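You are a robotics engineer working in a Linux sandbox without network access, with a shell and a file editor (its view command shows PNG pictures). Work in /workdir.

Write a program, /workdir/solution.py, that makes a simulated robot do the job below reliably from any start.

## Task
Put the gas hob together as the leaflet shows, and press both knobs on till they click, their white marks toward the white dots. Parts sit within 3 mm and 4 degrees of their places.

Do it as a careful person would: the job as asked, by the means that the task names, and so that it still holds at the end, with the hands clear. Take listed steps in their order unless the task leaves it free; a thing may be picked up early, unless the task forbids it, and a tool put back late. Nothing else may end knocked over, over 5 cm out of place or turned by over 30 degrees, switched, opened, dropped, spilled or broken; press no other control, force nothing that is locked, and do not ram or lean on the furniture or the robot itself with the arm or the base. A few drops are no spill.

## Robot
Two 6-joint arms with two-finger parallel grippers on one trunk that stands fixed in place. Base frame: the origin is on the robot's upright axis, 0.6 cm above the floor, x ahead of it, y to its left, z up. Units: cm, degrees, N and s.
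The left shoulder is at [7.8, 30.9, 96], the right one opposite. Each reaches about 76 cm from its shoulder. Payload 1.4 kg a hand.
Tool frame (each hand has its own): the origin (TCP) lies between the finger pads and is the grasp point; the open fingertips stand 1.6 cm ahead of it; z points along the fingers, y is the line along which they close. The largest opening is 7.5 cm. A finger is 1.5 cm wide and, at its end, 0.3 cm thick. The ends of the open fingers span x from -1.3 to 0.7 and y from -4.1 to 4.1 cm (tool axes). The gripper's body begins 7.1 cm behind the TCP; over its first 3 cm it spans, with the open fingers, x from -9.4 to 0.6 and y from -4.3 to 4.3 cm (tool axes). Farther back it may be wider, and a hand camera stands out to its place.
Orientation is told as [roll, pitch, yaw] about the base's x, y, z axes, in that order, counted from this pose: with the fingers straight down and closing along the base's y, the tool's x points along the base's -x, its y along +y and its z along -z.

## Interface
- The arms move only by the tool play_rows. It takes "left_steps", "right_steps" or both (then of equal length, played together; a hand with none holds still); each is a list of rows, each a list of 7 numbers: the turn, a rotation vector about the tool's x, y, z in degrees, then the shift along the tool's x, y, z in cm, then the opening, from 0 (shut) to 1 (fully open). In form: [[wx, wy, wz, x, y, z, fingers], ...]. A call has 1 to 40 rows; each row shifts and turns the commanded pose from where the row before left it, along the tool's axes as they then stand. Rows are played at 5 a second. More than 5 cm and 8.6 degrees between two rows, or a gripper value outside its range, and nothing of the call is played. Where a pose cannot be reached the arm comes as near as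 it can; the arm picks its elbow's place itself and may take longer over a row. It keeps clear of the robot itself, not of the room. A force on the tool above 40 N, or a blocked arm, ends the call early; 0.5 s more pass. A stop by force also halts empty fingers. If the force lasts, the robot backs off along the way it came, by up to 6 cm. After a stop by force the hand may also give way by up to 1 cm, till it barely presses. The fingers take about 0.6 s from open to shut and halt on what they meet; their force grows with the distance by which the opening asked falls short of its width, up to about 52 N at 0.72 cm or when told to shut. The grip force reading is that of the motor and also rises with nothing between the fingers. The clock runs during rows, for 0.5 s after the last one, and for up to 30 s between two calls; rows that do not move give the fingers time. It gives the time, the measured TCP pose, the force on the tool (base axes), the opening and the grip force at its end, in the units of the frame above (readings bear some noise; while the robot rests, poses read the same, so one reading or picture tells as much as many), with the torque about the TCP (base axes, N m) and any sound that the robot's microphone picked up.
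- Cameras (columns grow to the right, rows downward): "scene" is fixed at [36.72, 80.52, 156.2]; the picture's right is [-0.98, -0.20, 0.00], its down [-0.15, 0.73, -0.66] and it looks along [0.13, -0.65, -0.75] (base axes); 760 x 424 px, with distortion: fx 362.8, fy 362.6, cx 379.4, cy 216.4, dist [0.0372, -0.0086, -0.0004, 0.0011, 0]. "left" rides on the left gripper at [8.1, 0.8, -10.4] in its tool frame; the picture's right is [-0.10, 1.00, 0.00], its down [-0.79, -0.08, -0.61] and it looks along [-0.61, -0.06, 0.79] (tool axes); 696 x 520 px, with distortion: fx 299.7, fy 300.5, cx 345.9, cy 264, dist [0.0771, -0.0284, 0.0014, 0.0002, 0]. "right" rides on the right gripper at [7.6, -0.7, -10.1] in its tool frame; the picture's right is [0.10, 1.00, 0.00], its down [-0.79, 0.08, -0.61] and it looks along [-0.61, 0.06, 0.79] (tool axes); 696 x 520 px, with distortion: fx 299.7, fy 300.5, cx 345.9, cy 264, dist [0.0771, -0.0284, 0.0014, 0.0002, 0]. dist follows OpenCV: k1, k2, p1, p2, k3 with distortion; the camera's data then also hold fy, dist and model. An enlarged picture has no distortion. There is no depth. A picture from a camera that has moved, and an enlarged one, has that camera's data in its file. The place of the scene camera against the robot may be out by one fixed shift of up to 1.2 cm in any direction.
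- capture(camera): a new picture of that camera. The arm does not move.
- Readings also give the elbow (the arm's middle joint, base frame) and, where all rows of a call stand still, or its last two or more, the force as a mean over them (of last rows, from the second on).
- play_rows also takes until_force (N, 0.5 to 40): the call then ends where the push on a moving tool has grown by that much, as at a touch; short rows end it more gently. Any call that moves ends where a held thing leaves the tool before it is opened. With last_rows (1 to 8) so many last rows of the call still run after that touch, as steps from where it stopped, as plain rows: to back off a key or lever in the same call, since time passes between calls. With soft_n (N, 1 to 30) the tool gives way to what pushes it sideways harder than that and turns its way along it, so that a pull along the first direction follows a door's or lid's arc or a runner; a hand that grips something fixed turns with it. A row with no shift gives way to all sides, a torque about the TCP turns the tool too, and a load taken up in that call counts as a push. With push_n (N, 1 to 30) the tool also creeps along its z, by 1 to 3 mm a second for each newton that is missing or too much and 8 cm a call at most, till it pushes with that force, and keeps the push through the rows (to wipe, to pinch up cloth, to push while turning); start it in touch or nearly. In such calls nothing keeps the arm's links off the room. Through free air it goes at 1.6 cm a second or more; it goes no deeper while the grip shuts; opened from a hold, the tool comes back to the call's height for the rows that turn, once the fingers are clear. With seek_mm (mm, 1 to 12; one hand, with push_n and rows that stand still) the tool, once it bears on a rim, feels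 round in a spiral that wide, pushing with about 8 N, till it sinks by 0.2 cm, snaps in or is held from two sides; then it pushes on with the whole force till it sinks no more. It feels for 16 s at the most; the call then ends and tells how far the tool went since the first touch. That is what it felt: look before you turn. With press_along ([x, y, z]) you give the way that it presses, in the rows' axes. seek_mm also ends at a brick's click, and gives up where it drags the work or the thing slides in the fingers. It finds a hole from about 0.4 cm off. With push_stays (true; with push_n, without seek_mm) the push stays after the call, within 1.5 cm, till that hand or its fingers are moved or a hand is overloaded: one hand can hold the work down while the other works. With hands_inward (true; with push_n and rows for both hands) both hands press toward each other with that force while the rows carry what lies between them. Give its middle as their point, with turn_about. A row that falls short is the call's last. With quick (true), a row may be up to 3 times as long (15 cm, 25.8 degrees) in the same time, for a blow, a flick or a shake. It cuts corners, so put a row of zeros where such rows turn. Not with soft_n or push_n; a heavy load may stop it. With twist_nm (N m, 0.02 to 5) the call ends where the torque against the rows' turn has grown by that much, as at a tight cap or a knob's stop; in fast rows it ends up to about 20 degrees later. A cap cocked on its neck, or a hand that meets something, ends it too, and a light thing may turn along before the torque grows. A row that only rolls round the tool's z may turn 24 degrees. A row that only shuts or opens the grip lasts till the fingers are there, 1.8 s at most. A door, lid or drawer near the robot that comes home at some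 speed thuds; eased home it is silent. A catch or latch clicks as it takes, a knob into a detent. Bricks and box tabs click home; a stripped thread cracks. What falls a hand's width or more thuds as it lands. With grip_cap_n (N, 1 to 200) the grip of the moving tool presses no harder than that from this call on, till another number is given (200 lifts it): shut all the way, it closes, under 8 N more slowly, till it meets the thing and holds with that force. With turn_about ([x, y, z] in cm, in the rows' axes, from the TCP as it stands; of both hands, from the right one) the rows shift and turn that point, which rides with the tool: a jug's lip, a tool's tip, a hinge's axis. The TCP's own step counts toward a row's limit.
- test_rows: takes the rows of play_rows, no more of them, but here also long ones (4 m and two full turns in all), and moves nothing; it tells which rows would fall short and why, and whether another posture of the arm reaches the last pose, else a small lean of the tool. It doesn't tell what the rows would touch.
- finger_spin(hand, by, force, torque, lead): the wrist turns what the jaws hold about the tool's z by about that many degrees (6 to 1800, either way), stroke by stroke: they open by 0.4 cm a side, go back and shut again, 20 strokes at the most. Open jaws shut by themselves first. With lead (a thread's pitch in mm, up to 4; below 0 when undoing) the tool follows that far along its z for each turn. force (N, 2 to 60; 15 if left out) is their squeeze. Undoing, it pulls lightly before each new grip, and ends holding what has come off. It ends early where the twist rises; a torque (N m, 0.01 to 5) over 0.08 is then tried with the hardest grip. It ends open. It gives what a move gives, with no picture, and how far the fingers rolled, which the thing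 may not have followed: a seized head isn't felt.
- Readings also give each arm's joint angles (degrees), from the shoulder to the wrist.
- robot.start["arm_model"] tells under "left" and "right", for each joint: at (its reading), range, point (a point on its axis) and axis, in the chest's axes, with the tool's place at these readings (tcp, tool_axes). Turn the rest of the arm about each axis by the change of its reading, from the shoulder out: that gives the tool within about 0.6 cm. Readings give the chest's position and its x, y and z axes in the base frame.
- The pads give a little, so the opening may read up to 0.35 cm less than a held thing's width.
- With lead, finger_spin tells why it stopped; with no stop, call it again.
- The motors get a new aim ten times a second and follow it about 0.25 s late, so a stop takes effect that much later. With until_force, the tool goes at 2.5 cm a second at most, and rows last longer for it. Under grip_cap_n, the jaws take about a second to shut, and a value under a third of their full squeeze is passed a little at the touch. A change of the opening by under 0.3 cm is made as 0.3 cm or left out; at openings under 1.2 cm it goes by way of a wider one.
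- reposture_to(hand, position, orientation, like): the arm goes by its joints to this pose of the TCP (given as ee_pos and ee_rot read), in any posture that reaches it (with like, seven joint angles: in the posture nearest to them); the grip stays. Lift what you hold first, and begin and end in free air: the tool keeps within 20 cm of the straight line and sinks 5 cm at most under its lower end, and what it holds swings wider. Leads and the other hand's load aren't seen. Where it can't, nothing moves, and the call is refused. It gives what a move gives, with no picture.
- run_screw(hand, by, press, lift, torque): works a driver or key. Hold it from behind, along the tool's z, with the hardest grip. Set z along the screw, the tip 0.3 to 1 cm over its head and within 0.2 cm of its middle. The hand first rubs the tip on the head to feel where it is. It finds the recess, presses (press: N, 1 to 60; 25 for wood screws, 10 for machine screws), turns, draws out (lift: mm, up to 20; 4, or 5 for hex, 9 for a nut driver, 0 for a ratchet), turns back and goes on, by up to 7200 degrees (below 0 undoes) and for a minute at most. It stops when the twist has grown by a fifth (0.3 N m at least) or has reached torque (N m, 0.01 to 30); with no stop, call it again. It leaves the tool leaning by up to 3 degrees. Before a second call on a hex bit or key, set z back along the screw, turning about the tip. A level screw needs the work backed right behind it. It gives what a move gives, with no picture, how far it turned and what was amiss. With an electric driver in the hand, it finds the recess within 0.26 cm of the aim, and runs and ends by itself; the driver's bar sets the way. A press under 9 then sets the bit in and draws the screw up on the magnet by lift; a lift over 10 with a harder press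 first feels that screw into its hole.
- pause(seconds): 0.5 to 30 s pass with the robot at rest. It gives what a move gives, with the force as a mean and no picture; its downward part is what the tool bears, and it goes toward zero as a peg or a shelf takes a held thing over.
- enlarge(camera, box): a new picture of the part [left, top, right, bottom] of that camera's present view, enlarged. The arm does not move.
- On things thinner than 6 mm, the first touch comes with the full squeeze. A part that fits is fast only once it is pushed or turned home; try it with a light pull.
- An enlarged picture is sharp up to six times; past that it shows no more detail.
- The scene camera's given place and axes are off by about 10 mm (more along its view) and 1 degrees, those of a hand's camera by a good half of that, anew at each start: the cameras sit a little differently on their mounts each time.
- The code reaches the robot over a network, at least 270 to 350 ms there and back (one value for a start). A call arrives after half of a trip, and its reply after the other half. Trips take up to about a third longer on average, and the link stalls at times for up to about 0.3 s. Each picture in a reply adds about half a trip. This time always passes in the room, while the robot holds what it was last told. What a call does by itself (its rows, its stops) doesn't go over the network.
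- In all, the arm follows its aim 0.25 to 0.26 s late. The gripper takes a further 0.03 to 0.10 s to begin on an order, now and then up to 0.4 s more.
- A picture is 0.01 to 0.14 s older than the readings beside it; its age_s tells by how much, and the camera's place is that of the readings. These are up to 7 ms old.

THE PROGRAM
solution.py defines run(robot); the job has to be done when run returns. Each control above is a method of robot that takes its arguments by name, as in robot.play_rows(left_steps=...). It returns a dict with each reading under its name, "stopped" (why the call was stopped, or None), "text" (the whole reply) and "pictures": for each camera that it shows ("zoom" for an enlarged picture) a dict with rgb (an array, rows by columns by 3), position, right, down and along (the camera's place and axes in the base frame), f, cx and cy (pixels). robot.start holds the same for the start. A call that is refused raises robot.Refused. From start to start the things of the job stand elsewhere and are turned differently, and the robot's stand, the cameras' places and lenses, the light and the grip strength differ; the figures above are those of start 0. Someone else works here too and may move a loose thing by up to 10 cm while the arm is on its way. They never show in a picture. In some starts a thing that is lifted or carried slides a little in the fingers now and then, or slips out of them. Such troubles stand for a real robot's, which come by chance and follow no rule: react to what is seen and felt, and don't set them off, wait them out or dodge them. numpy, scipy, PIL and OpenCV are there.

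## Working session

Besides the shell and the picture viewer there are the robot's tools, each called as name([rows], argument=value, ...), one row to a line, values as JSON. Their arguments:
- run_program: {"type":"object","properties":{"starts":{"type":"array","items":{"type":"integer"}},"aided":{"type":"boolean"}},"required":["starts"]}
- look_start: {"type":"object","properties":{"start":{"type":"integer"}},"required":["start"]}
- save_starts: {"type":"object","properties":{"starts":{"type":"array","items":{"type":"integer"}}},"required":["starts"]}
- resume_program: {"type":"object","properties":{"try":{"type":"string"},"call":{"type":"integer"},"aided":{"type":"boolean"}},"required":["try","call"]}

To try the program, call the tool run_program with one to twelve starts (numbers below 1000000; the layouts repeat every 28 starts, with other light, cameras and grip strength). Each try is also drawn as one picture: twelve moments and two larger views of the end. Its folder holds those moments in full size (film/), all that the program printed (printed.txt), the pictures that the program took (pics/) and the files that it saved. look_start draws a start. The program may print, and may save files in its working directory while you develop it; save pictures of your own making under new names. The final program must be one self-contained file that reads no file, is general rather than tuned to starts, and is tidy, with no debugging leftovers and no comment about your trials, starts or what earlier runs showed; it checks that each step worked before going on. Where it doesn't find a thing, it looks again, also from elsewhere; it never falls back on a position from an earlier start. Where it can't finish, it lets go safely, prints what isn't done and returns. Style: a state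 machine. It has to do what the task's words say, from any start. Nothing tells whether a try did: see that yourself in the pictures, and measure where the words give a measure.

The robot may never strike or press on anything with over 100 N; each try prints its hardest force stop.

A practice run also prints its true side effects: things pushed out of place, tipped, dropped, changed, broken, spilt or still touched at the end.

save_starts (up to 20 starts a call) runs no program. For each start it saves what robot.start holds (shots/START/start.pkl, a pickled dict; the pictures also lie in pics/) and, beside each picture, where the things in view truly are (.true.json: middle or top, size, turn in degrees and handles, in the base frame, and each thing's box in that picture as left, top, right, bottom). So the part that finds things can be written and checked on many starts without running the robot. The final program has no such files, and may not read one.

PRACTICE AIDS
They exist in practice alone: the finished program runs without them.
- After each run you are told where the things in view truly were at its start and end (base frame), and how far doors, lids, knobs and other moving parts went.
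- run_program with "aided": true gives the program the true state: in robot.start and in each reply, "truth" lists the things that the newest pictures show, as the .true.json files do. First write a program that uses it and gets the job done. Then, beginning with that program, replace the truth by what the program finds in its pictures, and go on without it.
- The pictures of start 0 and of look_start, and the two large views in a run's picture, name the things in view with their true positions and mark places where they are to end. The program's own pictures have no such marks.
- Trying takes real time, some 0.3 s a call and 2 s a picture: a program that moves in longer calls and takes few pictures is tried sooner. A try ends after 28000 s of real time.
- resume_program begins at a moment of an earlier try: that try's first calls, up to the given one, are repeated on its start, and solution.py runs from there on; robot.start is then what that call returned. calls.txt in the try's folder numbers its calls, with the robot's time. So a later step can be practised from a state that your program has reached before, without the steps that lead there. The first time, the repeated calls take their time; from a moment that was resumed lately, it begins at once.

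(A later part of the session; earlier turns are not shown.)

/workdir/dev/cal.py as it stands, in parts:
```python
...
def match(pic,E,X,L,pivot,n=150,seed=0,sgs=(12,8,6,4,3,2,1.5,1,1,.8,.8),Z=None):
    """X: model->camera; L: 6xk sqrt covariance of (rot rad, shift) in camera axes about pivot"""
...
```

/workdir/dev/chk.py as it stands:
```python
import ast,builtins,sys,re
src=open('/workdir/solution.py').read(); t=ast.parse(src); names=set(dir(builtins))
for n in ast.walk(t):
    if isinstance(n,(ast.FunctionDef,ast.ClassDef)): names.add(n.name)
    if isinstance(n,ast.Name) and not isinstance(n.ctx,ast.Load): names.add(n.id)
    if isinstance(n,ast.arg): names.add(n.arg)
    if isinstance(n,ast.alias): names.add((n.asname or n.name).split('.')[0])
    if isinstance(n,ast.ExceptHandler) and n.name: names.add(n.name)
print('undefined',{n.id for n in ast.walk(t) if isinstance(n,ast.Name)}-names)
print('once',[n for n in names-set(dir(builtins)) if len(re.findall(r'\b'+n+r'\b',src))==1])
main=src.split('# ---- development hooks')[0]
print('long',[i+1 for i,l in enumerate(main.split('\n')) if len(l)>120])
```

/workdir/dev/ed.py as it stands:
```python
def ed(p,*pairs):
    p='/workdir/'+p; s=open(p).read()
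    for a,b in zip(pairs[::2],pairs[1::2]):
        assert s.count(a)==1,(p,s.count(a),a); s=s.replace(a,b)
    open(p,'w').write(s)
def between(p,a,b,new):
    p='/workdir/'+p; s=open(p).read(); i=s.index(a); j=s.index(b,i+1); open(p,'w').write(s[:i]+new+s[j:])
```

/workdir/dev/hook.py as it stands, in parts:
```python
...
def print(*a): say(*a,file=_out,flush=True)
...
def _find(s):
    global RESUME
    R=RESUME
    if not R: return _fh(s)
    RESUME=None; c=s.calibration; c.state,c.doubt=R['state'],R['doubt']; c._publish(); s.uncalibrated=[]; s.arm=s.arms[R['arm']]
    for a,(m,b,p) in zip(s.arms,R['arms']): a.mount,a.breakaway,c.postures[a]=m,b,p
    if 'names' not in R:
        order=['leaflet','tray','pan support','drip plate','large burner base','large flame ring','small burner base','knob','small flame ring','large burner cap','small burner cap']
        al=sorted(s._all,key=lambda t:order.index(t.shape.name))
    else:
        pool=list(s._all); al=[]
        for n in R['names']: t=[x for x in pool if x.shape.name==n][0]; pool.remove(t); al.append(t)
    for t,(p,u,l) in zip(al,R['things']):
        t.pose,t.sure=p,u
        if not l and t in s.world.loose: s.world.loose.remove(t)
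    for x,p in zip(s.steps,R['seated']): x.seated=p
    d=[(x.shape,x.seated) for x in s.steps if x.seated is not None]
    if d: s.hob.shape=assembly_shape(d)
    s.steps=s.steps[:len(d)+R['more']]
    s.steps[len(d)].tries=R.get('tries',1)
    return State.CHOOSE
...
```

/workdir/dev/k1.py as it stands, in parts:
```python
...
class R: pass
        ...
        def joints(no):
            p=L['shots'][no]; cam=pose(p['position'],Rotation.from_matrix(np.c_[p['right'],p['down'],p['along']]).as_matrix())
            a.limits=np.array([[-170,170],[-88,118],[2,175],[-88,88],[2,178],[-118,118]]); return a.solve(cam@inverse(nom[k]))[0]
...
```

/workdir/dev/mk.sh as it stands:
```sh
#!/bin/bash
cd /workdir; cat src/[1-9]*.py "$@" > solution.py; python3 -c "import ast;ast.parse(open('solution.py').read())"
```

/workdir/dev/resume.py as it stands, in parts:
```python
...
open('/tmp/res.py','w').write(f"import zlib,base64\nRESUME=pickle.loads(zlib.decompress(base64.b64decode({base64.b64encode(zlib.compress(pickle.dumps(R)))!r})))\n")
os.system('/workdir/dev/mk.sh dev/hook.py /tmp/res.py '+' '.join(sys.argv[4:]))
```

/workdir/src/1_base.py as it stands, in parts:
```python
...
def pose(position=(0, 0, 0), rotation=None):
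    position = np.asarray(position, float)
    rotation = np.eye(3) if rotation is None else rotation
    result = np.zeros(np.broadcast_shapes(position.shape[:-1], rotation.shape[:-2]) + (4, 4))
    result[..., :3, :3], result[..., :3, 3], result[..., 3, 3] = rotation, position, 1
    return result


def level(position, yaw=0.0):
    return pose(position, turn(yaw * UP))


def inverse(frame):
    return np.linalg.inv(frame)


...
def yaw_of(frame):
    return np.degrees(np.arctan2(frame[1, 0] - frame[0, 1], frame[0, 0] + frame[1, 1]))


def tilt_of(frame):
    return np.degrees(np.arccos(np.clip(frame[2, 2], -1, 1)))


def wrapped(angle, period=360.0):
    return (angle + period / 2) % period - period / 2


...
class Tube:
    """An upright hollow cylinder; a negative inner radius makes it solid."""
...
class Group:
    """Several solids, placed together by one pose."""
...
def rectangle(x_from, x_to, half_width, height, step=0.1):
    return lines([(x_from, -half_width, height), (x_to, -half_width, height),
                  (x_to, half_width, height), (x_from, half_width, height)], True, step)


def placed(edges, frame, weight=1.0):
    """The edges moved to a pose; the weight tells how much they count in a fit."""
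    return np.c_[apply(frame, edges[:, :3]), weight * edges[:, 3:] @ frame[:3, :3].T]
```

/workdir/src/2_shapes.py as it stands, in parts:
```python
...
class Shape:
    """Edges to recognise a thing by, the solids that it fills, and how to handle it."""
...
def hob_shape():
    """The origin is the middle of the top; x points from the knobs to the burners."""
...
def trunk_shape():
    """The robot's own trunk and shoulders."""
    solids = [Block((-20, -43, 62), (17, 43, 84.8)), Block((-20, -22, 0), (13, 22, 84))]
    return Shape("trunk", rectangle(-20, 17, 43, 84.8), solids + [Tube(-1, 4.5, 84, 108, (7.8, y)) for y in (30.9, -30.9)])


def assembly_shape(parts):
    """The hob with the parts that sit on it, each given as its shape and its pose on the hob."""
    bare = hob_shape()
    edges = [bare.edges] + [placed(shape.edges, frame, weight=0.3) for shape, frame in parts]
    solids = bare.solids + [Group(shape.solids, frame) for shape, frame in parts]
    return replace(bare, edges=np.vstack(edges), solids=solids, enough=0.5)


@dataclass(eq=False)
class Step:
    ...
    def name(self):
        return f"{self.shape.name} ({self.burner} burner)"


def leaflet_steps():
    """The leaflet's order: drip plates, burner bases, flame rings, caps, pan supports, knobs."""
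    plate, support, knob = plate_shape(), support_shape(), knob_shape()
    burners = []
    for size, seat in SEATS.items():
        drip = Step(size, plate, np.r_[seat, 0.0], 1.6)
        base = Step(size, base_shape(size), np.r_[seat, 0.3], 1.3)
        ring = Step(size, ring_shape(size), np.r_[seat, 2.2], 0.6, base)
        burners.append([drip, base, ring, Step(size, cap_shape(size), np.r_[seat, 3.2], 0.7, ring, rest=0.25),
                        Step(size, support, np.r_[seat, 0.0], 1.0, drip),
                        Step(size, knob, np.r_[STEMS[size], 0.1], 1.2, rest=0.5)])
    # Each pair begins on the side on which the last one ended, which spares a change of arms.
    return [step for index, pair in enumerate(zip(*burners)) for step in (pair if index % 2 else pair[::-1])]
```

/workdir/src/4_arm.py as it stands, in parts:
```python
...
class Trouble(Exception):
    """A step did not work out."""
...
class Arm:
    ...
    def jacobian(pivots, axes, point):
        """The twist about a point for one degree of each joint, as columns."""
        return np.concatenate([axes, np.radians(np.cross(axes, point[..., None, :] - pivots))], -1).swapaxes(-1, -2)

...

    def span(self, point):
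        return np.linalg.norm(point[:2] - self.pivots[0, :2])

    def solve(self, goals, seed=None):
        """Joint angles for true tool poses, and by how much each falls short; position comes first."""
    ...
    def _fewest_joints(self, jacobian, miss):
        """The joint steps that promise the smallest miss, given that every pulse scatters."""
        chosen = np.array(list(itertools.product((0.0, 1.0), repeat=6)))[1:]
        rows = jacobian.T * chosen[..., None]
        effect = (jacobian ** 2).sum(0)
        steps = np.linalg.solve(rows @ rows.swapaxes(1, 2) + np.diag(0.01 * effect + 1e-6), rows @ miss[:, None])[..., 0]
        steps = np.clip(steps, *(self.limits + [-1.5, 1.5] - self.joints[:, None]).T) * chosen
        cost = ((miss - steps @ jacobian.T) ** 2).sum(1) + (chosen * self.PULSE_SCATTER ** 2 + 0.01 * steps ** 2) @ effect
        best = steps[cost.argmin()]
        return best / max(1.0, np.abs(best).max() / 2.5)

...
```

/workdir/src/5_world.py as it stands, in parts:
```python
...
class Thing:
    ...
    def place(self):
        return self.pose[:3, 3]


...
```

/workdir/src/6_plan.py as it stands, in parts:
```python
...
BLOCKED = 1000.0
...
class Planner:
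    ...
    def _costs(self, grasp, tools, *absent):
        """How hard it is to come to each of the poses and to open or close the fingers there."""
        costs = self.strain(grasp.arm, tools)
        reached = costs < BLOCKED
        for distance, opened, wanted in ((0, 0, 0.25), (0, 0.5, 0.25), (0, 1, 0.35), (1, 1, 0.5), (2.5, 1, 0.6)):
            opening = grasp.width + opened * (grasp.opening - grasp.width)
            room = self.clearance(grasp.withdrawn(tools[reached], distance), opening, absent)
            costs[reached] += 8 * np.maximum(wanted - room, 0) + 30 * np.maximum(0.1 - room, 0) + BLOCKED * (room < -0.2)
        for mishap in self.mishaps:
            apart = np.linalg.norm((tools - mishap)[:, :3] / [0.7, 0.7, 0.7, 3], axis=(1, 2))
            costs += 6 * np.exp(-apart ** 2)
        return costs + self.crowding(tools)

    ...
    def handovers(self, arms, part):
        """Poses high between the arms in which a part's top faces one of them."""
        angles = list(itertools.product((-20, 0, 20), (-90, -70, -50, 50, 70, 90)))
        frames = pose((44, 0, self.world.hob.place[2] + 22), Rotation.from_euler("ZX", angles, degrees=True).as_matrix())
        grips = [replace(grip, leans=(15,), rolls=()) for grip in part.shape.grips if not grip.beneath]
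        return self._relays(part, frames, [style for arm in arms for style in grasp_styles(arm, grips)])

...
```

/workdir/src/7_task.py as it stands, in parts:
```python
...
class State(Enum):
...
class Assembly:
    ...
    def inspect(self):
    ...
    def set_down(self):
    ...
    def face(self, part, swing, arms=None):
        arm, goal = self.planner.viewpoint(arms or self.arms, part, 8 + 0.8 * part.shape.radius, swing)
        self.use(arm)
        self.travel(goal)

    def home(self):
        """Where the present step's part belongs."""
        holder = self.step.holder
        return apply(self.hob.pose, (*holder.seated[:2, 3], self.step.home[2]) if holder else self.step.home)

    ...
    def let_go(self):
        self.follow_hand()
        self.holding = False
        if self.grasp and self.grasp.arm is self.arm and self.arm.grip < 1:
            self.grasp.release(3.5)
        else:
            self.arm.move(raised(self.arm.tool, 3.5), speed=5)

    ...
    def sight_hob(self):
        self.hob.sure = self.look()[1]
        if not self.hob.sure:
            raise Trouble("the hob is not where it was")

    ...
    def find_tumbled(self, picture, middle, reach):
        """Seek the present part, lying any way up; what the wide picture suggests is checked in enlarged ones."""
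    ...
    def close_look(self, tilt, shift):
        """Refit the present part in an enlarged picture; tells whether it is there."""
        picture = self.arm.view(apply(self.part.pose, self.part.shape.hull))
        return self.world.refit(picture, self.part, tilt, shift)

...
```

```bash
cd /workdir && cat src/7_task.py
```

```text
# ---------------------------------------------------------------- the job

class State(Enum):
    FIND_HOB = auto()
    CALIBRATE = auto()
    SURVEY = auto()
    CHOOSE = auto()
    SEARCH = auto()
    LOCATE = auto()
    PLAN = auto()
    APPROACH = auto()
    PICK = auto()
    LIFT = auto()
    OFFER = auto()
    CARRY = auto()
    SEAT = auto()
    PRESS = auto()
    INSPECT = auto()
    SET_DOWN = auto()
    RECOVER = auto()
    FINISH = auto()
    DONE = auto()


class Assembly:
    """The state machine; each state is the method of its name and returns the next state."""

    MAX_TRIES = 7
    MAX_TROUBLES = 30
    # poses of the left hand as x, y, z, yaw and lean; the right hand's are their mirror images
    REST = (27, 33, 100, 0, 10)
    OVERVIEWS = [(30, 12, 108, -15, 12), (32, 20, 112, -30, 5), (30, 5, 112, 0, 22)]
    # the same, counted from the hob
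    CALIBRATION_VIEWS = [(-4, 8, 17, -30, 0), (0, 12, 12, 25, 10), (2, 8, 10, -25, 35), (-2, 6, 12, -75, 10),
                         (-9, 6, 8, -30, 0)]
    LEAFLET_VIEW = (-2, 12, 22, -15, 50)
    SURVEY_VIEWS = [(8, 34, 14, 0, 20), (-10, 34, 17, 0, 0)]
    SEARCH_VIEWS = [(-8, 12, 20, -10, 0), (6, 14, 17, -10, 15), (-2, 42, 12, 20, 5), (-16, 30, 10, -30, 0),
                    (-16, 8, 14, -40, 0)]

    def __init__(self, robot):
        self.robot = robot
        self.arms = [Arm(robot, side) for side in ("left", "right")]
        self.uncalibrated = list(self.arms)
        self.steps = leaflet_steps()
        self.world = World([step.shape for step in self.steps])
        self.hob = self.world.hob
        self.calibration = Calibration(self.hob, self.arms)
        self.planner = Planner(self.world)
        self.step = self.part = self.grasp = None
        self.origin = None  # where the part in hand was taken from
        self.errand = None  # the state that deals with it once it is lifted
        self.offered = None  # the other hand's grasp, while that holds the part out
        self.holding = False

    def run(self):
        state, troubles = State.FIND_HOB, 0
        while state is not State.DONE:
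            try:
                state = getattr(self, state.name.lower())()
            except (Trouble, self.robot.Refused) as trouble:
                print(f"{state.name}: {trouble}")
                troubles += 1
                if state is State.FINISH:
                    break
                state = State.RECOVER if troubles < self.MAX_TROUBLES else State.FINISH
        undone = [step.name for step in self.steps if step.seated is None]
        print("Not done: " + ", ".join(undone) if undone else "The hob is assembled.")

    # states

    def find_hob(self):
        self.use(self.uncalibrated[-1] if self.uncalibrated else self.arm)
        for view in self.OVERVIEWS:
            self.travel(self.mirrored(view))
            if self.arm in self.uncalibrated and not calibrate_mount(self.arm):
                continue
            fit = find_hob(self.arm.view(), self.hob.shape)
            if fit:
                self.calibration.anchor(self.arm, fit, afresh=len(self.uncalibrated) != 1)
                self.hob.sure = True
                return State.CALIBRATE if self.arm in self.uncalibrated else State.CHOOSE
        print("The hob was not found.")
        return State.FINISH

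    def calibrate(self):
        sightings = 0
        for view in self.CALIBRATION_VIEWS:
            self.travel(self.hob.pose @ self.mirrored(view))
            sightings += self.look()[1]
        if sightings < 3:
            raise Trouble("the hob is not where it seemed to be")
        self.uncalibrated.remove(self.arm)
        return State.FIND_HOB if self.uncalibrated else State.SURVEY

    def survey(self):
        for arm in self.arms:
            self.use(arm)
            if not self.world.leaflet.sure:
                self.travel(self.hob.pose @ self.mirrored(self.LEAFLET_VIEW))
                self.world.find_leaflet(self.look()[0])
            for view in self.SURVEY_VIEWS:
                self.scan_from(view)
        return State.CHOOSE

    def choose(self):
        if not self.hob.sure:
            return State.FIND_HOB
        self.step = next((step for step in self.steps if step.seated is None), None)
        if self.step is None or self.step.tries == self.MAX_TRIES:
            return State.FINISH
        self.step.tries += 1
        parts = [part for part in self.world.loose if part.shape is self.step.shape]
        self.part = min(parts, key=lambda part: 50 if part.pose is None else np.linalg.norm(part.place - self.home()))
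        return State.SEARCH if self.part.pose is None else State.LOCATE

    def search(self):
        arms = sorted(self.arms, key=lambda arm: -arm.sign * self.step.home[1])
        for arm, view in itertools.product(arms, self.SURVEY_VIEWS + self.SEARCH_VIEWS):
            self.use(arm)
            picture, middle = self.scan_from(view)
            if self.part.sure or self.step.tries > 1 and self.find_tumbled(picture, middle, 30):
                return State.CHOOSE
        print(f"The {self.step.name} was not found.")
        return State.FINISH

    def locate(self):
        part = self.part
        for swing in (0, 40, -40):
            self.face(part, swing)
            picture = self.look()[0]
            self.world.scan(picture, part.place, 18)
            if self.step.tries == 1 and part.sure and self.close_look(1.5, 0.2) or self.find_tumbled(picture, part.place, 20):
                self.world.level_tray(picture, part)
                return State.PLAN
        return State.SEARCH

    def plan(self):
        """A part goes straight to its place, else to where it is easier to take, else to the other hand."""
        arms, least, self.errand = [self.arm] if self.offered else self.arms, BLOCKED, None
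        for errand, targets, detour in ((State.CARRY, self.homes, 0), (State.SET_DOWN, self.stopovers, 6),
                                        (State.OFFER, self.handovers, 100)):
            grasp = least > detour and self.planner.grasp(arms, self.part, targets(), least - detour)
            if grasp:
                self.grasp, self.errand, least = grasp, errand, grasp.cost + detour
        if self.errand is None:
            raise Trouble(f"no way to grasp the {self.step.name}")
        return State.APPROACH

    def approach(self):
        part, grasp, planned = self.part, self.grasp, self.part.place
        self.use(grasp.arm)
        if self.offered:
            self.travel(grasp.withdrawn(part.pose @ grasp.hold, 8))
            if not self.world.refit(self.arm.view(), part, 2.5, 0.8) or not self.close_look(2, 0.3):
                raise Trouble(f"the {self.step.name} is not seen in the other hand")
            self.arm.move(grasp.withdrawn(part.pose @ grasp.hold, 4.5), speed=4)
            return State.PICK
        self.travel(grasp.withdrawn(part.pose @ grasp.hold, 4.5))
        self.world.scan(self.look()[0], planned, 14)
        if np.linalg.norm(part.place - planned) > 2.5:
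            raise Trouble(f"the {self.step.name} has been moved")
        self.origin = part.pose
        return State.PICK

    def pick(self):
        part, grasp, arm = self.part, self.grasp, self.arm
        self.planner.mishaps.append(part.pose @ grasp.hold)  # till it is seen to have worked
        arm.set_opening(grasp.opening)
        for distance, doubt in ((1.8, 0.5), (0.4, 0.2)):
            if not self.close_look(0.7, doubt):
                raise Trouble(f"the {self.step.name} is not before the hand")
            arm.move(grasp.withdrawn(part.pose @ grasp.hold, distance + 0.1), speed=4)
            arm.nudge(grasp.withdrawn(part.pose @ grasp.hold, distance), FINGERTIP, (2, 2, 0.15, 0.1 + distance / 4))
        if not self.close_look(0.5, 0.12):
            raise Trouble(f"the {self.step.name} is not between the fingers")
        if arm.nudge(part.pose @ grasp.hold, FINGERTIP, (1.5, 2, 0.13, 0.07)) > min(2 + self.step.tries, 5):
            raise Trouble(f"the fingers do not get to the {self.step.name}")
        grasp.hold = inverse(part.pose) @ arm.tool
        self.holding = True
        arm.shut(gently=grasp.width > 0.3)
        if arm.opening > grasp.width + 0.1:
            self.let_go()
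            raise Trouble(f"the fingers have caught more than the {self.step.name}")
        self.check_grip()
        return State.LIFT

    def lift(self):
        self.arm.load = self.part.shape.weight
        if self.offered:
            giving = self.end_offer()
            giving.release(7)
            giving.arm.follow(self.planner.route(giving.arm, self.mirrored(self.REST, giving.arm)))
        else:
            self.arm.move(raised(self.arm.tool, 2.0), speed=4)
        self.check_hold(3, 0.2)
        self.planner.mishaps.pop()
        return self.errand

    def offer(self):
        """Hold out a part that was taken by its underside, so that the other hand can take it by its top."""
        if not self.aim_at(self.handovers()):
            raise Trouble(f"the {self.step.name} cannot be held out")
        self.travel(self.grasp.target @ self.grasp.hold)
        self.check_hold(2, 0.15)
        self.world.giving_hand = Thing(hand_shape(self.arm.opening), self.arm.tool)
        self.offered, self.holding = self.grasp, False
        self.arm = next(arm for arm in self.arms if arm is not self.arm)
        return State.PLAN

    def carry(self):
        if not self.aim_at(self.homes()):
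            return State.SET_DOWN
        self.travel(self.over_home(self.step.depth + 2.5))
        self.sight_hob()
        self.check_hold(2, 0.15)
        return State.SEAT

    def seat(self):
        step, arm = self.step, self.arm
        arm.heard = ""
        for aside in [(0, 0), (0, 0), (0.15, 0), (-0.08, 0.13), (-0.08, -0.13)]:
            arm.move(self.over_home(step.depth + 0.6), speed=4)
            self.sight_hob()
            self.check_hold(1, 0.08)
            foot = inverse(self.grasp.hold)[:3, 3]
            arm.nudge(self.over_home(step.depth + 0.25, aside), foot, (1.0, 1.0, 0.07, 0.15))
            for height in np.arange(step.depth - 0.3, step.rest + 0.1, -0.65):
                arm.nudge(self.over_home(height, aside), foot, (1.5, 1.2, 0.1, 0.1), tries=4)
            centring = (apply(self.hob.pose, step.home) - self.home())[:2]
            arm.nudge(self.over_home(step.rest, centring), foot, (1.5, 1.2, 0.08, 0.1), tries=4)
            if self.height_over_home() < step.rest + 0.25:
                return State.PRESS if step.shape.clicks else State.INSPECT
        raise Trouble(f"the {step.name} does not go down into its place")

    def press(self):
        arm, unloaded = self.arm, self.arm.joints
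        for force in (10, 15, 20, 24, 28, HARDEST_PUSH):
            arm.push_down(arm.joints, (force - 4, force, force, force))
            if arm.clicked:
                break
        arm.push_down(unloaded, (8, 4, 3))
        if not arm.clicked:
            raise Trouble(f"the {self.step.name} has not clicked")
        return State.INSPECT

    def inspect(self):
        step, part = self.step, self.part
        self.let_go()
        for swing in (0, 40):
            self.face(part, swing, [self.arm])
            self.sight_hob()
            if self.close_look(1.5, 0.15):
                found = inverse(self.hob.pose) @ part.pose
                askew = abs(wrapped(yaw_of(found), part.shape.period)) if part.shape.period else 0
                offset = found[:3, 3] - step.home
                if max(np.hypot(*offset[:2]), abs(offset[2])) < 0.2 + 0.05 * step.tries and max(tilt_of(found), askew) < 3:
                    step.seated = level((*found[:2, 3], step.home[2]), yaw_of(found))
                    self.world.loose.remove(part)
                    self.hob.shape = assembly_shape([(done.shape, done.seated) for done in self.steps
                                                     if done.seated is not None])
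                    return State.CHOOSE
        raise Trouble(f"the {step.name} does not sit right")

    def set_down(self):
        if not self.aim_at(self.stopovers()):
            self.aim_at(Targets(self.origin[None]))
        arm, goal = self.arm, self.grasp.target @ self.grasp.hold
        self.travel(raised(goal, 2.5))
        self.look()
        arm.move(raised(goal, 0.2), speed=4)
        arm.push_down(arm.joints, (2, 4, 4, 1))
        self.let_go()
        return State.CHOOSE

    def recover(self):
        if self.offered:
            self.take_back()
        if self.holding and self.gripping():
            return State.SET_DOWN
        lost = self.holding
        self.let_go()
        if lost:
            self.world.let_fall(self.part)
        return State.FIND_HOB if self.uncalibrated else State.CHOOSE

    def finish(self):
        if self.offered:
            self.take_back()
        if self.holding:
            self.set_down()
        self.travel(self.mirrored(self.REST))
        return State.DONE

    # moving

    def mirrored(self, view, arm=None):
        x, y, z, yaw, lean = view
        sign = (arm or self.arm).sign
        return pose((x, y * sign, z), attitude(yaw * sign, lean))

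    def use(self, arm):
        """Change over to an arm, once the other one is out of its way."""
        if arm is not self.arm:
            self.travel(self.mirrored(self.REST))
            self.arm = arm

    def travel(self, goal):
        if self.hob.pose is None:
            self.arm.move(goal)
        elif self.holding:
            carried = apply(inverse(self.grasp.hold), self.part.shape.hull)
            self.arm.follow(self.planner.route(self.arm, goal, absent=[self.part], carried=carried), speed=9)
            self.check_grip()
        else:
            self.arm.follow(self.planner.route(self.arm, goal))

    def face(self, part, swing, arms=None):
        arm, goal = self.planner.viewpoint(arms or self.arms, part, 8 + 0.8 * part.shape.radius, swing)
        self.use(arm)
        self.travel(goal)

    def home(self):
        """Where the present step's part belongs."""
        holder = self.step.holder
        return apply(self.hob.pose, (*holder.seated[:2, 3], self.step.home[2]) if holder else self.step.home)

    def homes(self):
        """The poses in which it fits there."""
        yaws = yaw_of(self.hob.pose) + np.arange(0, 360, self.step.shape.period or 15)
        return Targets(np.array([level(self.home(), yaw) for yaw in yaws]))

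    def stopovers(self):
        return self.planner.stopovers(self.arms, self.part, self.homes())

    def handovers(self):
        return self.planner.handovers(self.arms, self.part)

    def aim_at(self, targets):
        """Choose the best of the targets, given how the part now sits in the fingers; tells whether it will do."""
        self.grasp = self.planner.put(replace(self.grasp, cost=0), self.part, targets)
        return self.grasp.cost < BLOCKED

    def over_home(self, height, aside=(0, 0)):
        """The tool pose that holds the part at a height over its place."""
        return level(self.home() + (*aside, height), yaw_of(self.grasp.target)) @ self.grasp.hold

    def height_over_home(self):
        self.follow_hand()
        return self.part.place[2] - self.home()[2]

    def let_go(self):
        self.follow_hand()
        self.holding = False
        if self.grasp and self.grasp.arm is self.arm and self.arm.grip < 1:
            self.grasp.release(3.5)
        else:
            self.arm.move(raised(self.arm.tool, 3.5), speed=5)

    def end_offer(self):
        giving, self.offered, self.world.giving_hand.pose = self.offered, None, None
        return giving

    def take_back(self):
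        """Call off a handover: the part stays in the hand that holds it out."""
        self.let_go()
        self.use(self.offered.arm)
        self.grasp, self.holding = self.end_offer(), True

    # looking and feeling

    def follow_hand(self):
        if self.holding:
            self.part.pose = self.arm.tool @ inverse(self.grasp.hold)

    def look(self):
        """A wide picture, and whether the hob showed in it to correct the arm's pose."""
        self.follow_hand()
        picture = self.arm.view()
        return picture, self.calibration.sight(self.arm, picture, self.world.blockers(self.hob))

    def sight_hob(self):
        self.hob.sure = self.look()[1]
        if not self.hob.sure:
            raise Trouble("the hob is not where it was")

    def scan_from(self, view):
        self.travel(self.hob.pose @ self.mirrored(view))
        picture = self.look()[0]
        middle = picture.on_plane(picture.size * [[0.5, 0.35]], self.world.table)[0]
        self.world.scan(picture, middle, 30)
        return picture, middle

    def find_tumbled(self, picture, middle, reach):
        """Seek the present part, lying any way up; what the wide picture suggests is checked in enlarged ones."""
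        part, world = self.part, self.world
        middles = [np.r_[middle[:2], height + 2] for height in (world.table, self.hob.place[2])]
        fits = world.tumbled(picture, part, middles, reach)
        guesses = ([part.pose] if part.sure else []) + [fit.pose for fit in fits if fit.score > 0.38]
        checked = []
        for outline in (apply(guess, part.shape.hull) for guess in guesses):
            if len(checked) < 3 and all(np.linalg.norm(outline.mean(0) - place) > 2 for place in checked):
                checked.append(outline.mean(0))
                fits = world.tumbled(self.arm.view(outline), part, checked[-1:], 1.5)
                if fits and fits[0].score > part.shape.enough + 0.05:
                    part.pose, part.sure = fits[0].pose, True
                    return True
        return False

    def close_look(self, tilt, shift):
        """Refit the present part in an enlarged picture; tells whether it is there."""
        picture = self.arm.view(apply(self.part.pose, self.part.shape.hull))
        return self.world.refit(picture, self.part, tilt, shift)

    def gripping(self):
        return max(self.grasp.grip.width - 0.6, 0.03) < self.arm.opening < self.grasp.width + 0.5

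    def check_grip(self):
        if not self.gripping():
            raise Trouble(f"the fingers do not hold the {self.step.name}")

    def check_hold(self, tilt, shift):
        """See how the part sits in the fingers."""
        self.check_grip()
        self.follow_hand()
        picture = self.arm.view(apply(self.part.pose, self.part.shape.hull))
        if not self.world.refit_held(picture, self.part, self.arm.tool, tilt, shift):
            raise Trouble(f"the {self.step.name} is not seen in the fingers")
        self.grasp.hold = inverse(self.part.pose) @ self.arm.tool


def run(robot):
    Assembly(robot).run()
```

```bash
cd /workdir && ls runs | tail -20; cat dev/l.sh dev/s.sh dev/ed.py dev/t.py; ls runs/026_start3; grep -n "SEATED" runs/026_start3/log.txt
```

```text
023_start123
023_start126
023_start128
023_start129
023_start132
023_start133
023_start135
024_start133
025_start10
025_start18
025_start19
025_start2
025_start3
025_start6
026_start10
026_start18
026_start19
026_start2
026_start3
026_start6
#!/bin/bash
sed -n "$2,$3p" /workdir/runs/$1/log.txt | grep -v "tumbled\|_seek\|keys\|  *fit#[0-9]* p[0-9]* [a-z ]* refit_held" | sed -e 's/  */ /g' -e 's/thorough_fit<//' -e 's/\[ /[/g' -e 's/ [0-9.]*s$//' -e 's/ (.* burner)//' -e 's/ real[0-9]*//' -e 's/ burner//' | cut -c1-${4:-150}
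#!/bin/bash
for d in /workdir/runs/$1*; do echo "## $d $(grep '^==' $d/log.txt | tail -1 | grep -o 'real.*')"; grep -n -E "${2:-^[A-Z]|TEXT|SOUND}" $d/log.txt | cut -c1-${3:-170}; done
def ed(p,*pairs):
    p='/workdir/'+p; s=open(p).read()
    for a,b in zip(pairs[::2],pairs[1::2]):
        assert s.count(a)==1,(p,s.count(a),a); s=s.replace(a,b)
    open(p,'w').write(s)
def between(p,a,b,new):
    p='/workdir/'+p; s=open(p).read(); i=s.index(a); j=s.index(b,i+1); open(p,'w').write(s[:i]+new+s[j:])
# one line per step that needed more than one try
import sys,glob,re
for d in sorted(glob.glob(f'/workdir/runs/{sys.argv[1]}*')):
    print('##',d.split('/')[-1]); o=''; first=None; busy=False
    for i,l in enumerate(open(d+'/log.txt'),1):
        if l.startswith('== locate') or l.startswith('== search'):
            if not o: o=f'{i} '+' '.join(l.split('(')[0].split()[3:]).replace('burner ','')+'/'+l.split('(')[1][0]+':'
            if 'search' in l: o+=' SEARCH'; busy=True
        if l.startswith('   grasp'):
            m=re.match(r'   grasp (\w)\w+ (\S+) \[(.*?)\] (\S+) (\w+) part \[(.*?)\] (\S+)',l); p=[round(float(x)) for x in m[6].split()]
            o+=f" {m[1]}{'w' if m[2]!='0' else ''}:{float(m[4]):.0f}{m[5][0]}@{p[0]},{p[1]},{p[2]}"+(f"t{float(m[7]):.0f}" if float(m[7])>3 else '')
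        if l.startswith('DROP'): o+=' DROP'; busy=True
        elif 'FLIP' in l: o+=' FLIP'
        elif re.match('[A-Z]',l) and 'forced' not in l:
            t=re.sub(r'the (small |large )?(drip plate|burner base|flame ring|burner cap|pan support|knob) \(\w+ burner\)','it',l.strip()); o+=f' [{i} '+('SLIP' if 'left the tool' in t else t[:90])+']'; busy=True
        if 'SEATED' in l:
            if busy: print(o)
            o=''; busy=False
    print(o,'real',re.findall(r'real(\d+)',open(d+'/log.txt').read())[-1])
calls.txt
film
film.png
log.pkl
log.txt
pics
printed.txt
solution.py
406:   SEATED drip plate (small burner) [ 0.09 -0.12 -0.02] 0.2 0.0
459:   SEATED drip plate (large burner) [ 0.11 -0.09  0.01] 0.3 -0.0
623:   SEATED large burner base (large burner) [ 0.01 -0.06 -0.02] 0.2 0.0
791:   SEATED small burner base (small burner) [-0.02  0.03 -0.02] 0.2 0.0
956:   SEATED small flame ring (small burner) [-0.   -0.01 -0.05] 0.2 0.0
1104:   SEATED large flame ring (large burner) [-0.01 -0.04 -0.05] 0.1 0.0
1253:   SEATED large burner cap (large burner) [-0.08  0.18  0.07] 0.2 -0.0
1404:   SEATED small burner cap (small burner) [-0.08 -0.06  0.09] 0.1 0.0
1469:   SEATED pan support (small burner) [ 0.11 -0.03 -0.04] 0.3 -0.4
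1533:   SEATED pan support (large burner) [ 0.09  0.11 -0.03] 0.3 -0.2
1736:   SEATED knob (large burner) [ 0.01 -0.02 -0.02] 0.9 -0.7
1886:   SEATED knob (small burner) [-0.01  0.06 -0.11] 0.7 0.2
```

```bash
cd /workdir && sed -n 925,965p runs/026_start18/log.txt | cut -c1-220; cat dev/drop.py
```

```text
   fit#749 p92 small burner base thorough_fit<refit<scan sc 0.69 n 363 d [-0.04  0.24 -0.    0.02  0.18 -0.04] 0.1s
   fit#750 p92 small flame ring thorough_fit<refit<scan sc 0.74 n 294 d [-0.12  0.04 -0.   -0.    0.13  0.01] 0.1s
   fit#751 p93 small burner base thorough_fit<refit<close_look sc 0.76 n 1112 d [ 0.03 -0.09  0.   -0.01 -0.    0.05] 0.2s
   fit#752 p92 tray thorough_fit<level_tray<locate sc 0.95 n 168 d [-0.06  0.    0.22 -0.06 -0.05 -0.  ] 0.1s
== plan right small burner base (small burner) t646.7 real754
   grasp right 0 [  0. -28.  15.] 2.3 CARRY part [ 61.74 -18.34  75.61] 0.4
== approach right small burner base (small burner) t646.7 real754
   fit#753 p94 hob sight<look<approach sc 0.91 n 109 d [-0.02 -0.07  0.03  0.02 -0.02 -0.01] 0.1s
   fit#754 p94 tray thorough_fit<refit<scan sc 0.87 n 181 d [ 0.41 -0.18  0.26 -0.02 -0.03 -0.05] 0.1s
   fit#755 p94 tray thorough_fit<refit<scan sc 0.87 n 182 d [ 0.07 -0.05  0.09 -0.   -0.01 -0.02] 0.1s
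   fit#756 p94 tray thorough_fit<refit<scan sc 0.87 n 182 d [ 0.48 -0.23  0.35 -0.02 -0.04 -0.06] 0.2s
   fit#757 p94 tray thorough_fit<refit<scan sc 0.87 n 182 d [ 0.07 -0.05  0.09 -0.   -0.01 -0.02] 0.1s
   fit#758 p94 small burner base thorough_fit<refit<scan sc 0.75 n 469 d [ 0.01  0.03 -0.   -0.06 -0.01  0.02] 0.1s
== pick right small burner base (small burner) t651.9 real759
   open 7.4 -> 7.49
   fit#759 p95 small burner base thorough_fit<refit<close_look sc 0.78 n 1438 d [-0.07  0.01 -0.    0.01  0.03  0.01] 0.1s
   nudge 0 [ 0.14 -0.17  0.07  0.13  0.07 -0.16] -> [ 0.14 -0.17  0.07  0.13  0.07 -0.16] 1.0 F[2.1 0.1 1.1] t658.2
   fit#760 p96 small burner base thorough_fit<refit<close_look sc 0.75 n 1457 d [ 0.05 -0.05  0.    0.07 -0.02  0.1 ] 0.2s
   nudge 1 [-0.06 -0.19 -0.03  0.28  0.04 -0.17] -> [-0.07  0.21 -0.13  0.05  0.    0.16] 0.8 F[ 0.3 -0.4  0.2] t663.0
   fit#761 p97 small burner base thorough_fit<refit<close_look sc 0.71 n 1442 d [-0.    0.11 -0.   -0.08 -0.08 -0.11] 0.1s
   nudge 1 [-0.08  0.32 -0.13 -0.03 -0.07 -0.35] -> [ 0.34 -0.    0.07  0.1   0.05 -0.03] 0.9 F[-1.1  0.  -0.6] t665.2
   shut {'grip_cap_n': 7} 5.71 5.5
   shut {'grip_cap_n': 200} 5.67 52.6
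== lift right small burner base (small burner) t670.4 real772
   fit#762 p98 small burner base thorough_fit<refit_held<check_hold sc 0.75 n 1258 d [ 0.04  0.06 -0.02  0.   -0.04 -0.  ] 0.1s
   keys {'stopped in row 34 (right hand)', 'the right forearm leant on something, up to 16 N', 'stops so far'}
CARRY: the right arm stopped: stopped in row 34 (right hand): the arm was blocked; the commanded pose is now the measured one
== recover right small burner base (small burner) t684.2 real792
== set_down right small burner base (small burner) t684.2 real792
   fit#763 p99 hob sight<look<set_down sc 0.00 n 0 d [ 0.  0.  0. -0.  0.  0.] 0.0s
   fit#764 p99 hob sight<look<set_down sc 0.00 n 0 d [ 0.  0.  0. -0.  0.  0.] 0.0s
   push 4 [-0.07  0.82  0.   -0.46  0.02 -0.41] [-0.4 -0.4  1.1]
   open 7.4 -> 7.38
   open 7.5 -> 7.38
   call 296
== choose right small burner base (small burner) t703.6 real815
== locate right small burner base (small burner) t703.6 real815
   fit#765 p100 hob sight<look<locate sc 0.94 n 65 d [-0.05 -0.04 -0.01  0.04 -0.09 -0.08] 0.1s
   fit#766 p100 tray thorough_fit<refit<scan sc 0.97 n 238 d [-0.6  -0.02 -0.45 -0.02  0.12 -0.04] 0.1s
   fit#767 p100 small burner base thorough_fit<refit<scan sc 0.70 n 392 d [ 0.02 -0.44 -0.   -0.04 -0.04  0.12] 0.1s
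   fit#768 p100 small flame ring thorough_fit<refit<scan sc 0.71 n 326 d [ 0.01 -0.05  0.   -0.02  0.01  0.05] 0.1s
# ---- forced drops (development only)
_rg=np.random.default_rng(); _carry=Assembly.carry; _dropped=set()
def _drop(s):
    kind=s.part.shape.name.split()[-1]
    if s.step in _dropped or _rg.random()>DROP.get(kind,0) or not s.aim_at(s.homes()):
        _dropped.add(s.step); return _carry(s)
    _dropped.add(s.step); arm=s.arm; done=False
    if kind in FLIP and _rg.random()<FLIP[kind]:
        spots=[p for p in s.world.bare_spots(s.part) if not s.world.over_hob(p) and p[0]>38]
        for tilt in (150,135,120,105):
            ps=np.array([pose(p+z*UP,Rotation.from_euler('ZXZ',[h,tilt,y],degrees=True).as_matrix()) for p in spots for z in (6,8,10) for h in range(0,360,30) for y in range(0,360,30)])
            c=s.planner.strain(arm,ps@s.grasp.hold)+ps[:,2,3]*3; ok=c<BLOCKED
            if ok.any(): c[ok]+=BLOCKED*(s.planner.clearance(ps[ok]@s.grasp.hold,7.5,[s.part])<0.5)
            if c.min()<BLOCKED: s.travel(ps[c.argmin()]@s.grasp.hold); done=True; print('   FLIP',tilt); break
    if not done:
        carried=apply(inverse(s.grasp.hold),s.part.shape.hull)
        path=np.vstack(s.planner.route(arm,s.over_home(s.step.depth+2.5),absent=[s.part],carried=carried))
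        arm.follow([path[:max(3,int(len(path)*_rg.uniform(0.1,0.75)))]],speed=9)
    s.follow_hand(); print('DROP',s.step.name,s.part.place,s.world.over_hob(s.part.place))
    arm.set_opening(s.grasp.opening); arm.set_opening(0)
    raise Trouble('forced drop')
Assembly.carry=_drop
DROP=dict(plate=.5,base=1,ring=1,cap=.6,support=.5,knob=1); FLIP=dict(base=.7,ring=.7,cap=.5,knob=.7)
```

```bash
cd /workdir && cat > /tmp/e.py <<'EOF'
exec(open('dev/ed.py').read())
ed('src/2_shapes.py',
'''    return Shape("trunk", rectangle(-20, 17, 43, 84.8), solids + [Tube(-1, 4.5, 84, 108, (7.8, y)) for y in (30.9, -30.9)])
''','''    solids += [Tube(-1, 4.5, 84, 108, (7.8, y)) for y in (30.9, -30.9)]
    return Shape("trunk", rectangle(-20, 17, 43, 84.8), solids)
''')
ed('src/4_arm.py',
'''    def span(self, point):
        return np.linalg.norm(point[:2] - self.pivots[0, :2])

''','',
'''        steps = np.linalg.solve(rows @ rows.swapaxes(1, 2) + np.diag(0.01 * effect + 1e-6), rows @ miss[:, None])[..., 0]
        steps = np.clip(steps, *(self.limits + [-1.5, 1.5] - self.joints[:, None]).T) * chosen
        cost = ((miss - steps @ jacobian.T) ** 2).sum(1) + (chosen * self.PULSE_SCATTER ** 2 + 0.01 * steps ** 2) @ effect
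        best = steps[cost.argmin()]
''','''        steps = np.linalg.solve(rows @ rows.swapaxes(1, 2) + np.diag(0.01 * effect + 1e-6), rows @ miss[:, None])
        steps = np.clip(steps[..., 0], *(self.limits + [-1.5, 1.5] - self.joints[:, None]).T) * chosen
        scatter = (chosen * self.PULSE_SCATTER ** 2 + 0.01 * steps ** 2) @ effect
        best = steps[(((miss - steps @ jacobian.T) ** 2).sum(1) + scatter).argmin()]
''')
ed('src/6_plan.py',
'''            costs[reached] += 8 * np.maximum(wanted - room, 0) + 30 * np.maximum(0.1 - room, 0) + BLOCKED * (room < -0.2)
''','''            costs[reached] += (8 * np.maximum(wanted - room, 0) + 30 * np.maximum(0.1 - room, 0)
                               + BLOCKED * (room < -0.2))
''',
'''        frames = pose((44, 0, self.world.hob.place[2] + 22), Rotation.from_euler("ZX", angles, degrees=True).as_matrix())
''','''        rotations = Rotation.from_euler("ZX", angles, degrees=True).as_matrix()
        frames = pose((44, 0, self.world.hob.place[2] + 22), rotations)
''')
ed('src/7_task.py',
'''            if self.step.tries == 1 and part.sure and self.close_look(1.5, 0.2) or self.find_tumbled(picture, part.place, 20):
''','''            upright = self.step.tries == 1 and part.sure and self.close_look(1.5, 0.2)
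            if upright or self.find_tumbled(picture, part.place, 20):
''')
between('src/7_task.py','    def inspect(self):','    def set_down(self):','''    def inspect(self):
        step, part = self.step, self.part
        self.let_go()
        for swing in (0, 40):
            self.face(part, swing, [self.arm])
            self.sight_hob()
            if self.close_look(1.5, 0.15) and step.accept(inverse(self.hob.pose) @ part.pose):
                self.world.loose.remove(part)
                self.hob.shape = assembly_shape([done for done in self.steps if done.seated is not None])
                return State.CHOOSE
        raise Trouble(f"the {step.name} does not sit right")

''')
ed('src/2_shapes.py',
'''def assembly_shape(parts):
    """The hob with the parts that sit on it, each given as its shape and its pose on the hob."""
    bare = hob_shape()
    edges = [bare.edges] + [placed(shape.edges, frame, weight=0.3) for shape, frame in parts]
    solids = bare.solids + [Group(shape.solids, frame) for shape, frame in parts]
    return replace(bare, edges=np.vstack(edges), solids=solids, enough=0.5)


''','',
'''        return f"{self.shape.name} ({self.burner} burner)"

''','''        return f"{self.shape.name} ({self.burner} burner)"

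    def accept(self, found):
        """Count the step as done if the part's pose on the hob is right; a first try is judged more strictly."""
        offset = found[:3, 3] - self.home
        askew = abs(wrapped(yaw_of(found), self.shape.period)) if self.shape.period else 0
        allowed = 0.25 if self.tries == 1 else 0.3
        if max(np.hypot(*offset[:2]), abs(offset[2])) < allowed and max(tilt_of(found), askew) < 3:
            self.seated = level((*found[:2, 3], self.home[2]), yaw_of(found))
        return self.seated is not None


def assembly_shape(done):
    """The hob with the parts of the steps that are done."""
    bare = hob_shape()
    edges = [bare.edges] + [placed(step.shape.edges, step.seated, weight=0.3) for step in done]
    solids = bare.solids + [Group(step.shape.solids, step.seated) for step in done]
    return replace(bare, edges=np.vstack(edges), solids=solids, enough=0.5)

''')
ed('dev/hook.py',"d=[(x.shape,x.seated) for x in s.steps if x.seated is not None]","d=[x for x in s.steps if x.seated is not None]")
EOF
python3 /tmp/e.py; grep -n "assembly_shape" dev/*.py | cut -c1-200; python3 dev/chk.py; grep -h SEATED runs/02[0-6]*/log.txt | python3 -c "
import sys,re,numpy as np,collections
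D=collections.defaultdict(list)
for l in sys.stdin:
    m=re.match(r'\s*SEATED (.*?) \(.*\[(.*)\] (\S+) (\S+)',l); v=[float(x) for x in m[2].split()]
    D[m[1].split()[-1]].append([np.hypot(*v[:2]),abs(v[2]),float(m[3]),abs(float(m[4]))])
for k,v in D.items():
    v=np.array(v); print(k,len(v)); print(np.percentile(v,[50,90,97,100],axis=0).round(2).T)
"
```

```text
dev/S.py:21:    if d: s.hob.shape=assembly_shape(d)
dev/h2.py:20:                sh=assembly_shape([(s.shape,p) for s,p in seated.items()]); n=len(bare.edges)
dev/hook.py:103:    if d: s.hob.shape=assembly_shape(d)
dev/p1.py:12:    s.world.loose.remove(s.part); s.step.seated=level(s.step.home); s.hob.shape=assembly_shape([(x.shape,x.seated) for x in s.steps if x.seated is not None])
undefined set()
once ['press', 'recover', 'calibrate', 'span', 'locate', 'offer', 'lift', '__getattr__', 'survey', 'approach', 'pick']
long [370, 932, 934, 1378, 1432, 1598, 1722]
plate 42
[[0.09 0.15 0.16 0.18]
 [0.03 0.05 0.06 0.06]
 [0.3  0.4  0.48 0.5 ]
 [0.   0.   0.   0.  ]]
base 35
[[0.05 0.12 0.13 0.14]
 [0.03 0.04 0.04 0.05]
 [0.2  0.3  0.4  0.4 ]
 [0.   0.   0.   0.  ]]
ring 34
[[0.06 0.13 0.14 0.24]
 [0.05 0.07 0.07 0.08]
 [0.1  0.2  0.2  0.2 ]
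 [0.   0.   0.   0.  ]]
cap 34
[[0.11 0.15 0.2  0.22]
 [0.08 0.11 0.12 0.13]
 [0.1  0.27 0.3  0.4 ]
 [0.   0.   0.   0.  ]]
support 32
[[0.14 0.21 0.24 0.27]
 [0.06 0.08 0.09 0.09]
 [0.3  0.3  0.4  0.4 ]
 [0.2  0.39 0.41 0.5 ]]
knob 30
[[0.05 0.08 0.08 0.08]
 [0.05 0.08 0.11 0.11]
 [0.7  0.9  1.05 1.4 ]
 [0.7  1.31 1.4  1.4 ]]
```

```bash
cd /workdir && sed -i 's/assembly_shape(\[(x.shape,x.seated) for x in/assembly_shape([x for x in/' dev/p1.py && sed -n 15,23p dev/S.py | cut -c1-200 && sed -i 's/d=\[(x.shape,x.seated) for x in/d=[x for x in/' dev/S.py && dev/mk.sh && python3 dev/chk.py && dev/mk.sh dev/hook.py
```

```text
    for a,(m,b,p) in zip(s.arms,R['arms']): a.mount,a.breakaway,c.postures[a]=m,b,p; a.joints=p
    for t,(p,u,l) in zip(al,R['things']):
        t.pose,t.sure=p,u
        if not l and t in w.loose: w.loose.remove(t)
    for x,p in zip(s.steps,R['seated']): x.seated=p
    d=[(x.shape,x.seated) for x in s.steps if x.seated is not None]
    if d: s.hob.shape=assembly_shape(d)
    s.choose(); return s
def euler(hold): return Rotation.from_matrix(hold[:3,:3]@np.diag([-1,1,-1.])).as_euler('xyz',degrees=True).round()*[1,-1,1]
undefined set()
once ['choose', 'inspect', 'recover', 'approach', 'locate', 'lift', 'carry', 'plan', 'pick', 'press', 'calibrate', 'offer', 'survey']
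long []
```

run_program(starts=[147])

```text
start 147: the program ran to its end; ended at 1401 s after 695 calls; force stops 0; side effects: none; picture: runs/027_start147/film.png
truly, at the start (base frame, cm): gas hob middle [52.7, 7.0, 77.2], turned -95.0 degrees; drip plate middle [66.8, 50.9, 74.3], turned -176.0 degrees; large burner base middle [67.9, 36.7, 74.9], turned 87.0 degrees; large flame ring middle [57.9, 37.2, 74.5], turned 87.0 degrees; large burner cap middle [48.4, 37.5, 74.4], turned 87.0 degrees; pan support middle [46.0, 50.8, 76.7], turned -93.0 degrees; drip plate middle [56.5, -37.5, 74.3], turned 83.0 degrees; small burner base middle [63.6, -23.5, 74.9], turned -39.0 degrees; small flame ring middle [51.6, -23.8, 74.5], turned 83.0 degrees; small burner cap middle [45.2, -20.4, 74.4], turned 67.0 degrees; pan support middle [37.6, -35.3, 76.7], turned -97.0 degrees; gas knob middle [39.9, 37.7, 74.9], turned -128.0 degrees; gas knob middle [31.4, -22.5, 74.9], turned 152.0 degrees; purple burner tray middle [47.1, -32.2, 73.9], turned -97.0 degrees; cream burner tray middle [54.8, 46.2, 73.9], turned -93.0 degrees
truly, at the end (base frame, cm): gas hob middle [52.7, 7.0, 77.2], turned -95.0 degrees; drip plate middle [55.7, 17.7, 80.1], turned 159.0 degrees; large burner base middle [55.7, 17.7, 81.0], turned 86.0 degrees; large flame ring middle [55.7, 17.8, 82.5], turned 68.0 degrees; large burner cap middle [55.7, 17.7, 83.4], turned 51.0 degrees; pan support middle [55.9, 17.6, 82.5], turned 175.0 degrees; drip plate middle [53.8, -4.3, 80.1], turned 125.0 degrees; small burner base middle [53.9, -4.2, 81.0], turned -45.0 degrees; small flame ring middle [53.9, -4.4, 82.5], turned 107.0 degrees; small burner cap middle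 [53.9, -4.3, 83.4], turned 16.0 degrees; pan support middle [53.8, -4.5, 82.5], turned -5.0 degrees; gas knob middle [42.3, 12.4, 80.7], turned -95.0 degrees; gas knob middle [41.5, 3.4, 80.7], turned -95.0 degrees; purple burner tray middle [47.1, -32.2, 73.9], turned -97.0 degrees; cream burner tray middle [54.8, 46.2, 73.9], turned -93.0 degrees
```

```bash
cd /workdir && grep -n SEATED runs/027_start147/log.txt; python3 dev/t.py 027; cat runs/027_start147/printed.txt; n=$(grep -n "== carry.*pan support (small" runs/027_start147/log.txt | head -1 | cut -d: -f1); dev/l.sh 027_start147 $n $((n+22)) 200
```

```text
224:   SEATED drip plate (small burner) [-0.03 -0.11  0.02] 0.2 -0.0
292:   SEATED drip plate (large burner) [ 0.07 -0.12 -0.01] 0.3 0.0
434:   SEATED large burner base (large burner) [-0.03 -0.02  0.  ] 0.1 -0.0
574:   SEATED small burner base (small burner) [ 0.05 -0.   -0.03] 0.2 0.0
618:   SEATED small flame ring (small burner) [ 0.03 -0.11 -0.06] 0.1 0.0
660:   SEATED large flame ring (large burner) [-0.06 -0.05 -0.03] 0.0 0.0
704:   SEATED large burner cap (large burner) [-0.05  0.12  0.11] 0.2 0.0
748:   SEATED small burner cap (small burner) [ 0.04 -0.09  0.11] 0.1 0.0
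792:   SEATED pan support (small burner) [-0.03 -0.23 -0.06] 0.2 -0.3
852:   SEATED pan support (large burner) [ 0.1  -0.14 -0.06] 0.2 -0.3
899:   SEATED knob (large burner) [ 0.02  0.02 -0.03] 0.7 -0.2
1049:   SEATED knob (small burner) [ 0.01  0.06 -0.05] 0.5 0.8
## 027_start147
295 large base/l: lw:8C@68,36,74 [316 PICK: the fingers do not get to it] lw:9C@69,36,74
437 small base/s: r:3C@63,-24,74 [457 PICK: the fingers do not get to it] r:5C@63,-24,74
 [1053 The hob is assembled.] real 1549
== carry right pan support t969.3
 fit#527 p146 hob sight<look<sight_hob sc 0.76 n 621 d [-0.01 0.1 -0.08 0.02 -0.13 0.03]
 fit#528 p147 pan support refit_held<check_hold sc 0.76 n 1813 d [0. 0.04 -0.1 -0.01 0.01 -0. ]
== seat right pan support t982.3
 fit#529 p148 hob sight<look<sight_hob sc 0.77 n 647 d [0.03 -0.01 0.03 0.01 -0.03 0.01]
 fit#530 p149 pan support refit_held<check_hold sc 0.76 n 1722 d [0.11 -0.15 0.02 0. -0. -0. ]
 nudge 6 [0.39 -0.54 -0.12 0.29 0.1 0.3 ] -> [0.4 0.61 0.19 0.01 0.04 0.02] 0.7 F[2.7 0.9 -1.7] t997.4
 nudge 4 [0.4 0.61 0.19 0.01 0.04 -0.53] -> [0.43 0.5 -0.02 0.13 -0.02 -0.11] 1.3 F[0.3 -0.5 -1.2] t1003.1
 nudge 4 [0.43 0.5 -0.02 0.17 0.08 -0.76] -> [0.54 0.24 0.08 0.18 0.11 -0.01] 2.7 F[1.7 0.8 -2.3] t1008.9
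 height [-0.14 -0.01 0.06] open 0.55
== inspect right pan support t1008.9
 open 2.2 -> 2.15
 open 7.5 -> 7.5
 fit#531 p150 hob sight<look<sight_hob sc 0.67 n 786 d [-0.06 0.08 0.05 -0. 0.06 -0.04]
 fit#532 p151 pan support refit<close_look sc 0.81 n 1489 d [0.6 0.03 -0.19 0.13 -0.11 -0.12]
 SEATED pan support [-0.03 -0.23 -0.06] 0.2 -0.3
 call 522
== choose right pan support t1018.4
== locate right pan support t1018.4
 fit#533 p152 hob sight<look<locate sc 0.94 n 38 d [0. 0.07 -0.05 -0.08 -0.11 -0.05]
 fit#534 p152 hob sight<look<locate sc 0.93 n 38 d [-0. 0.09 -0.04 -0.08 -0.12 -0.05]
 fit#535 p152 tray refit<scan sc 0.96 n 265 d [0.11 0.06 -0.37 0.16 -0.14 -0.1 ]
 fit#536 p152 pan support refit<scan sc 0.75 n 981 d [0.19 -0.11 -0.17 0.08 -0.11 -0.1 ]
```

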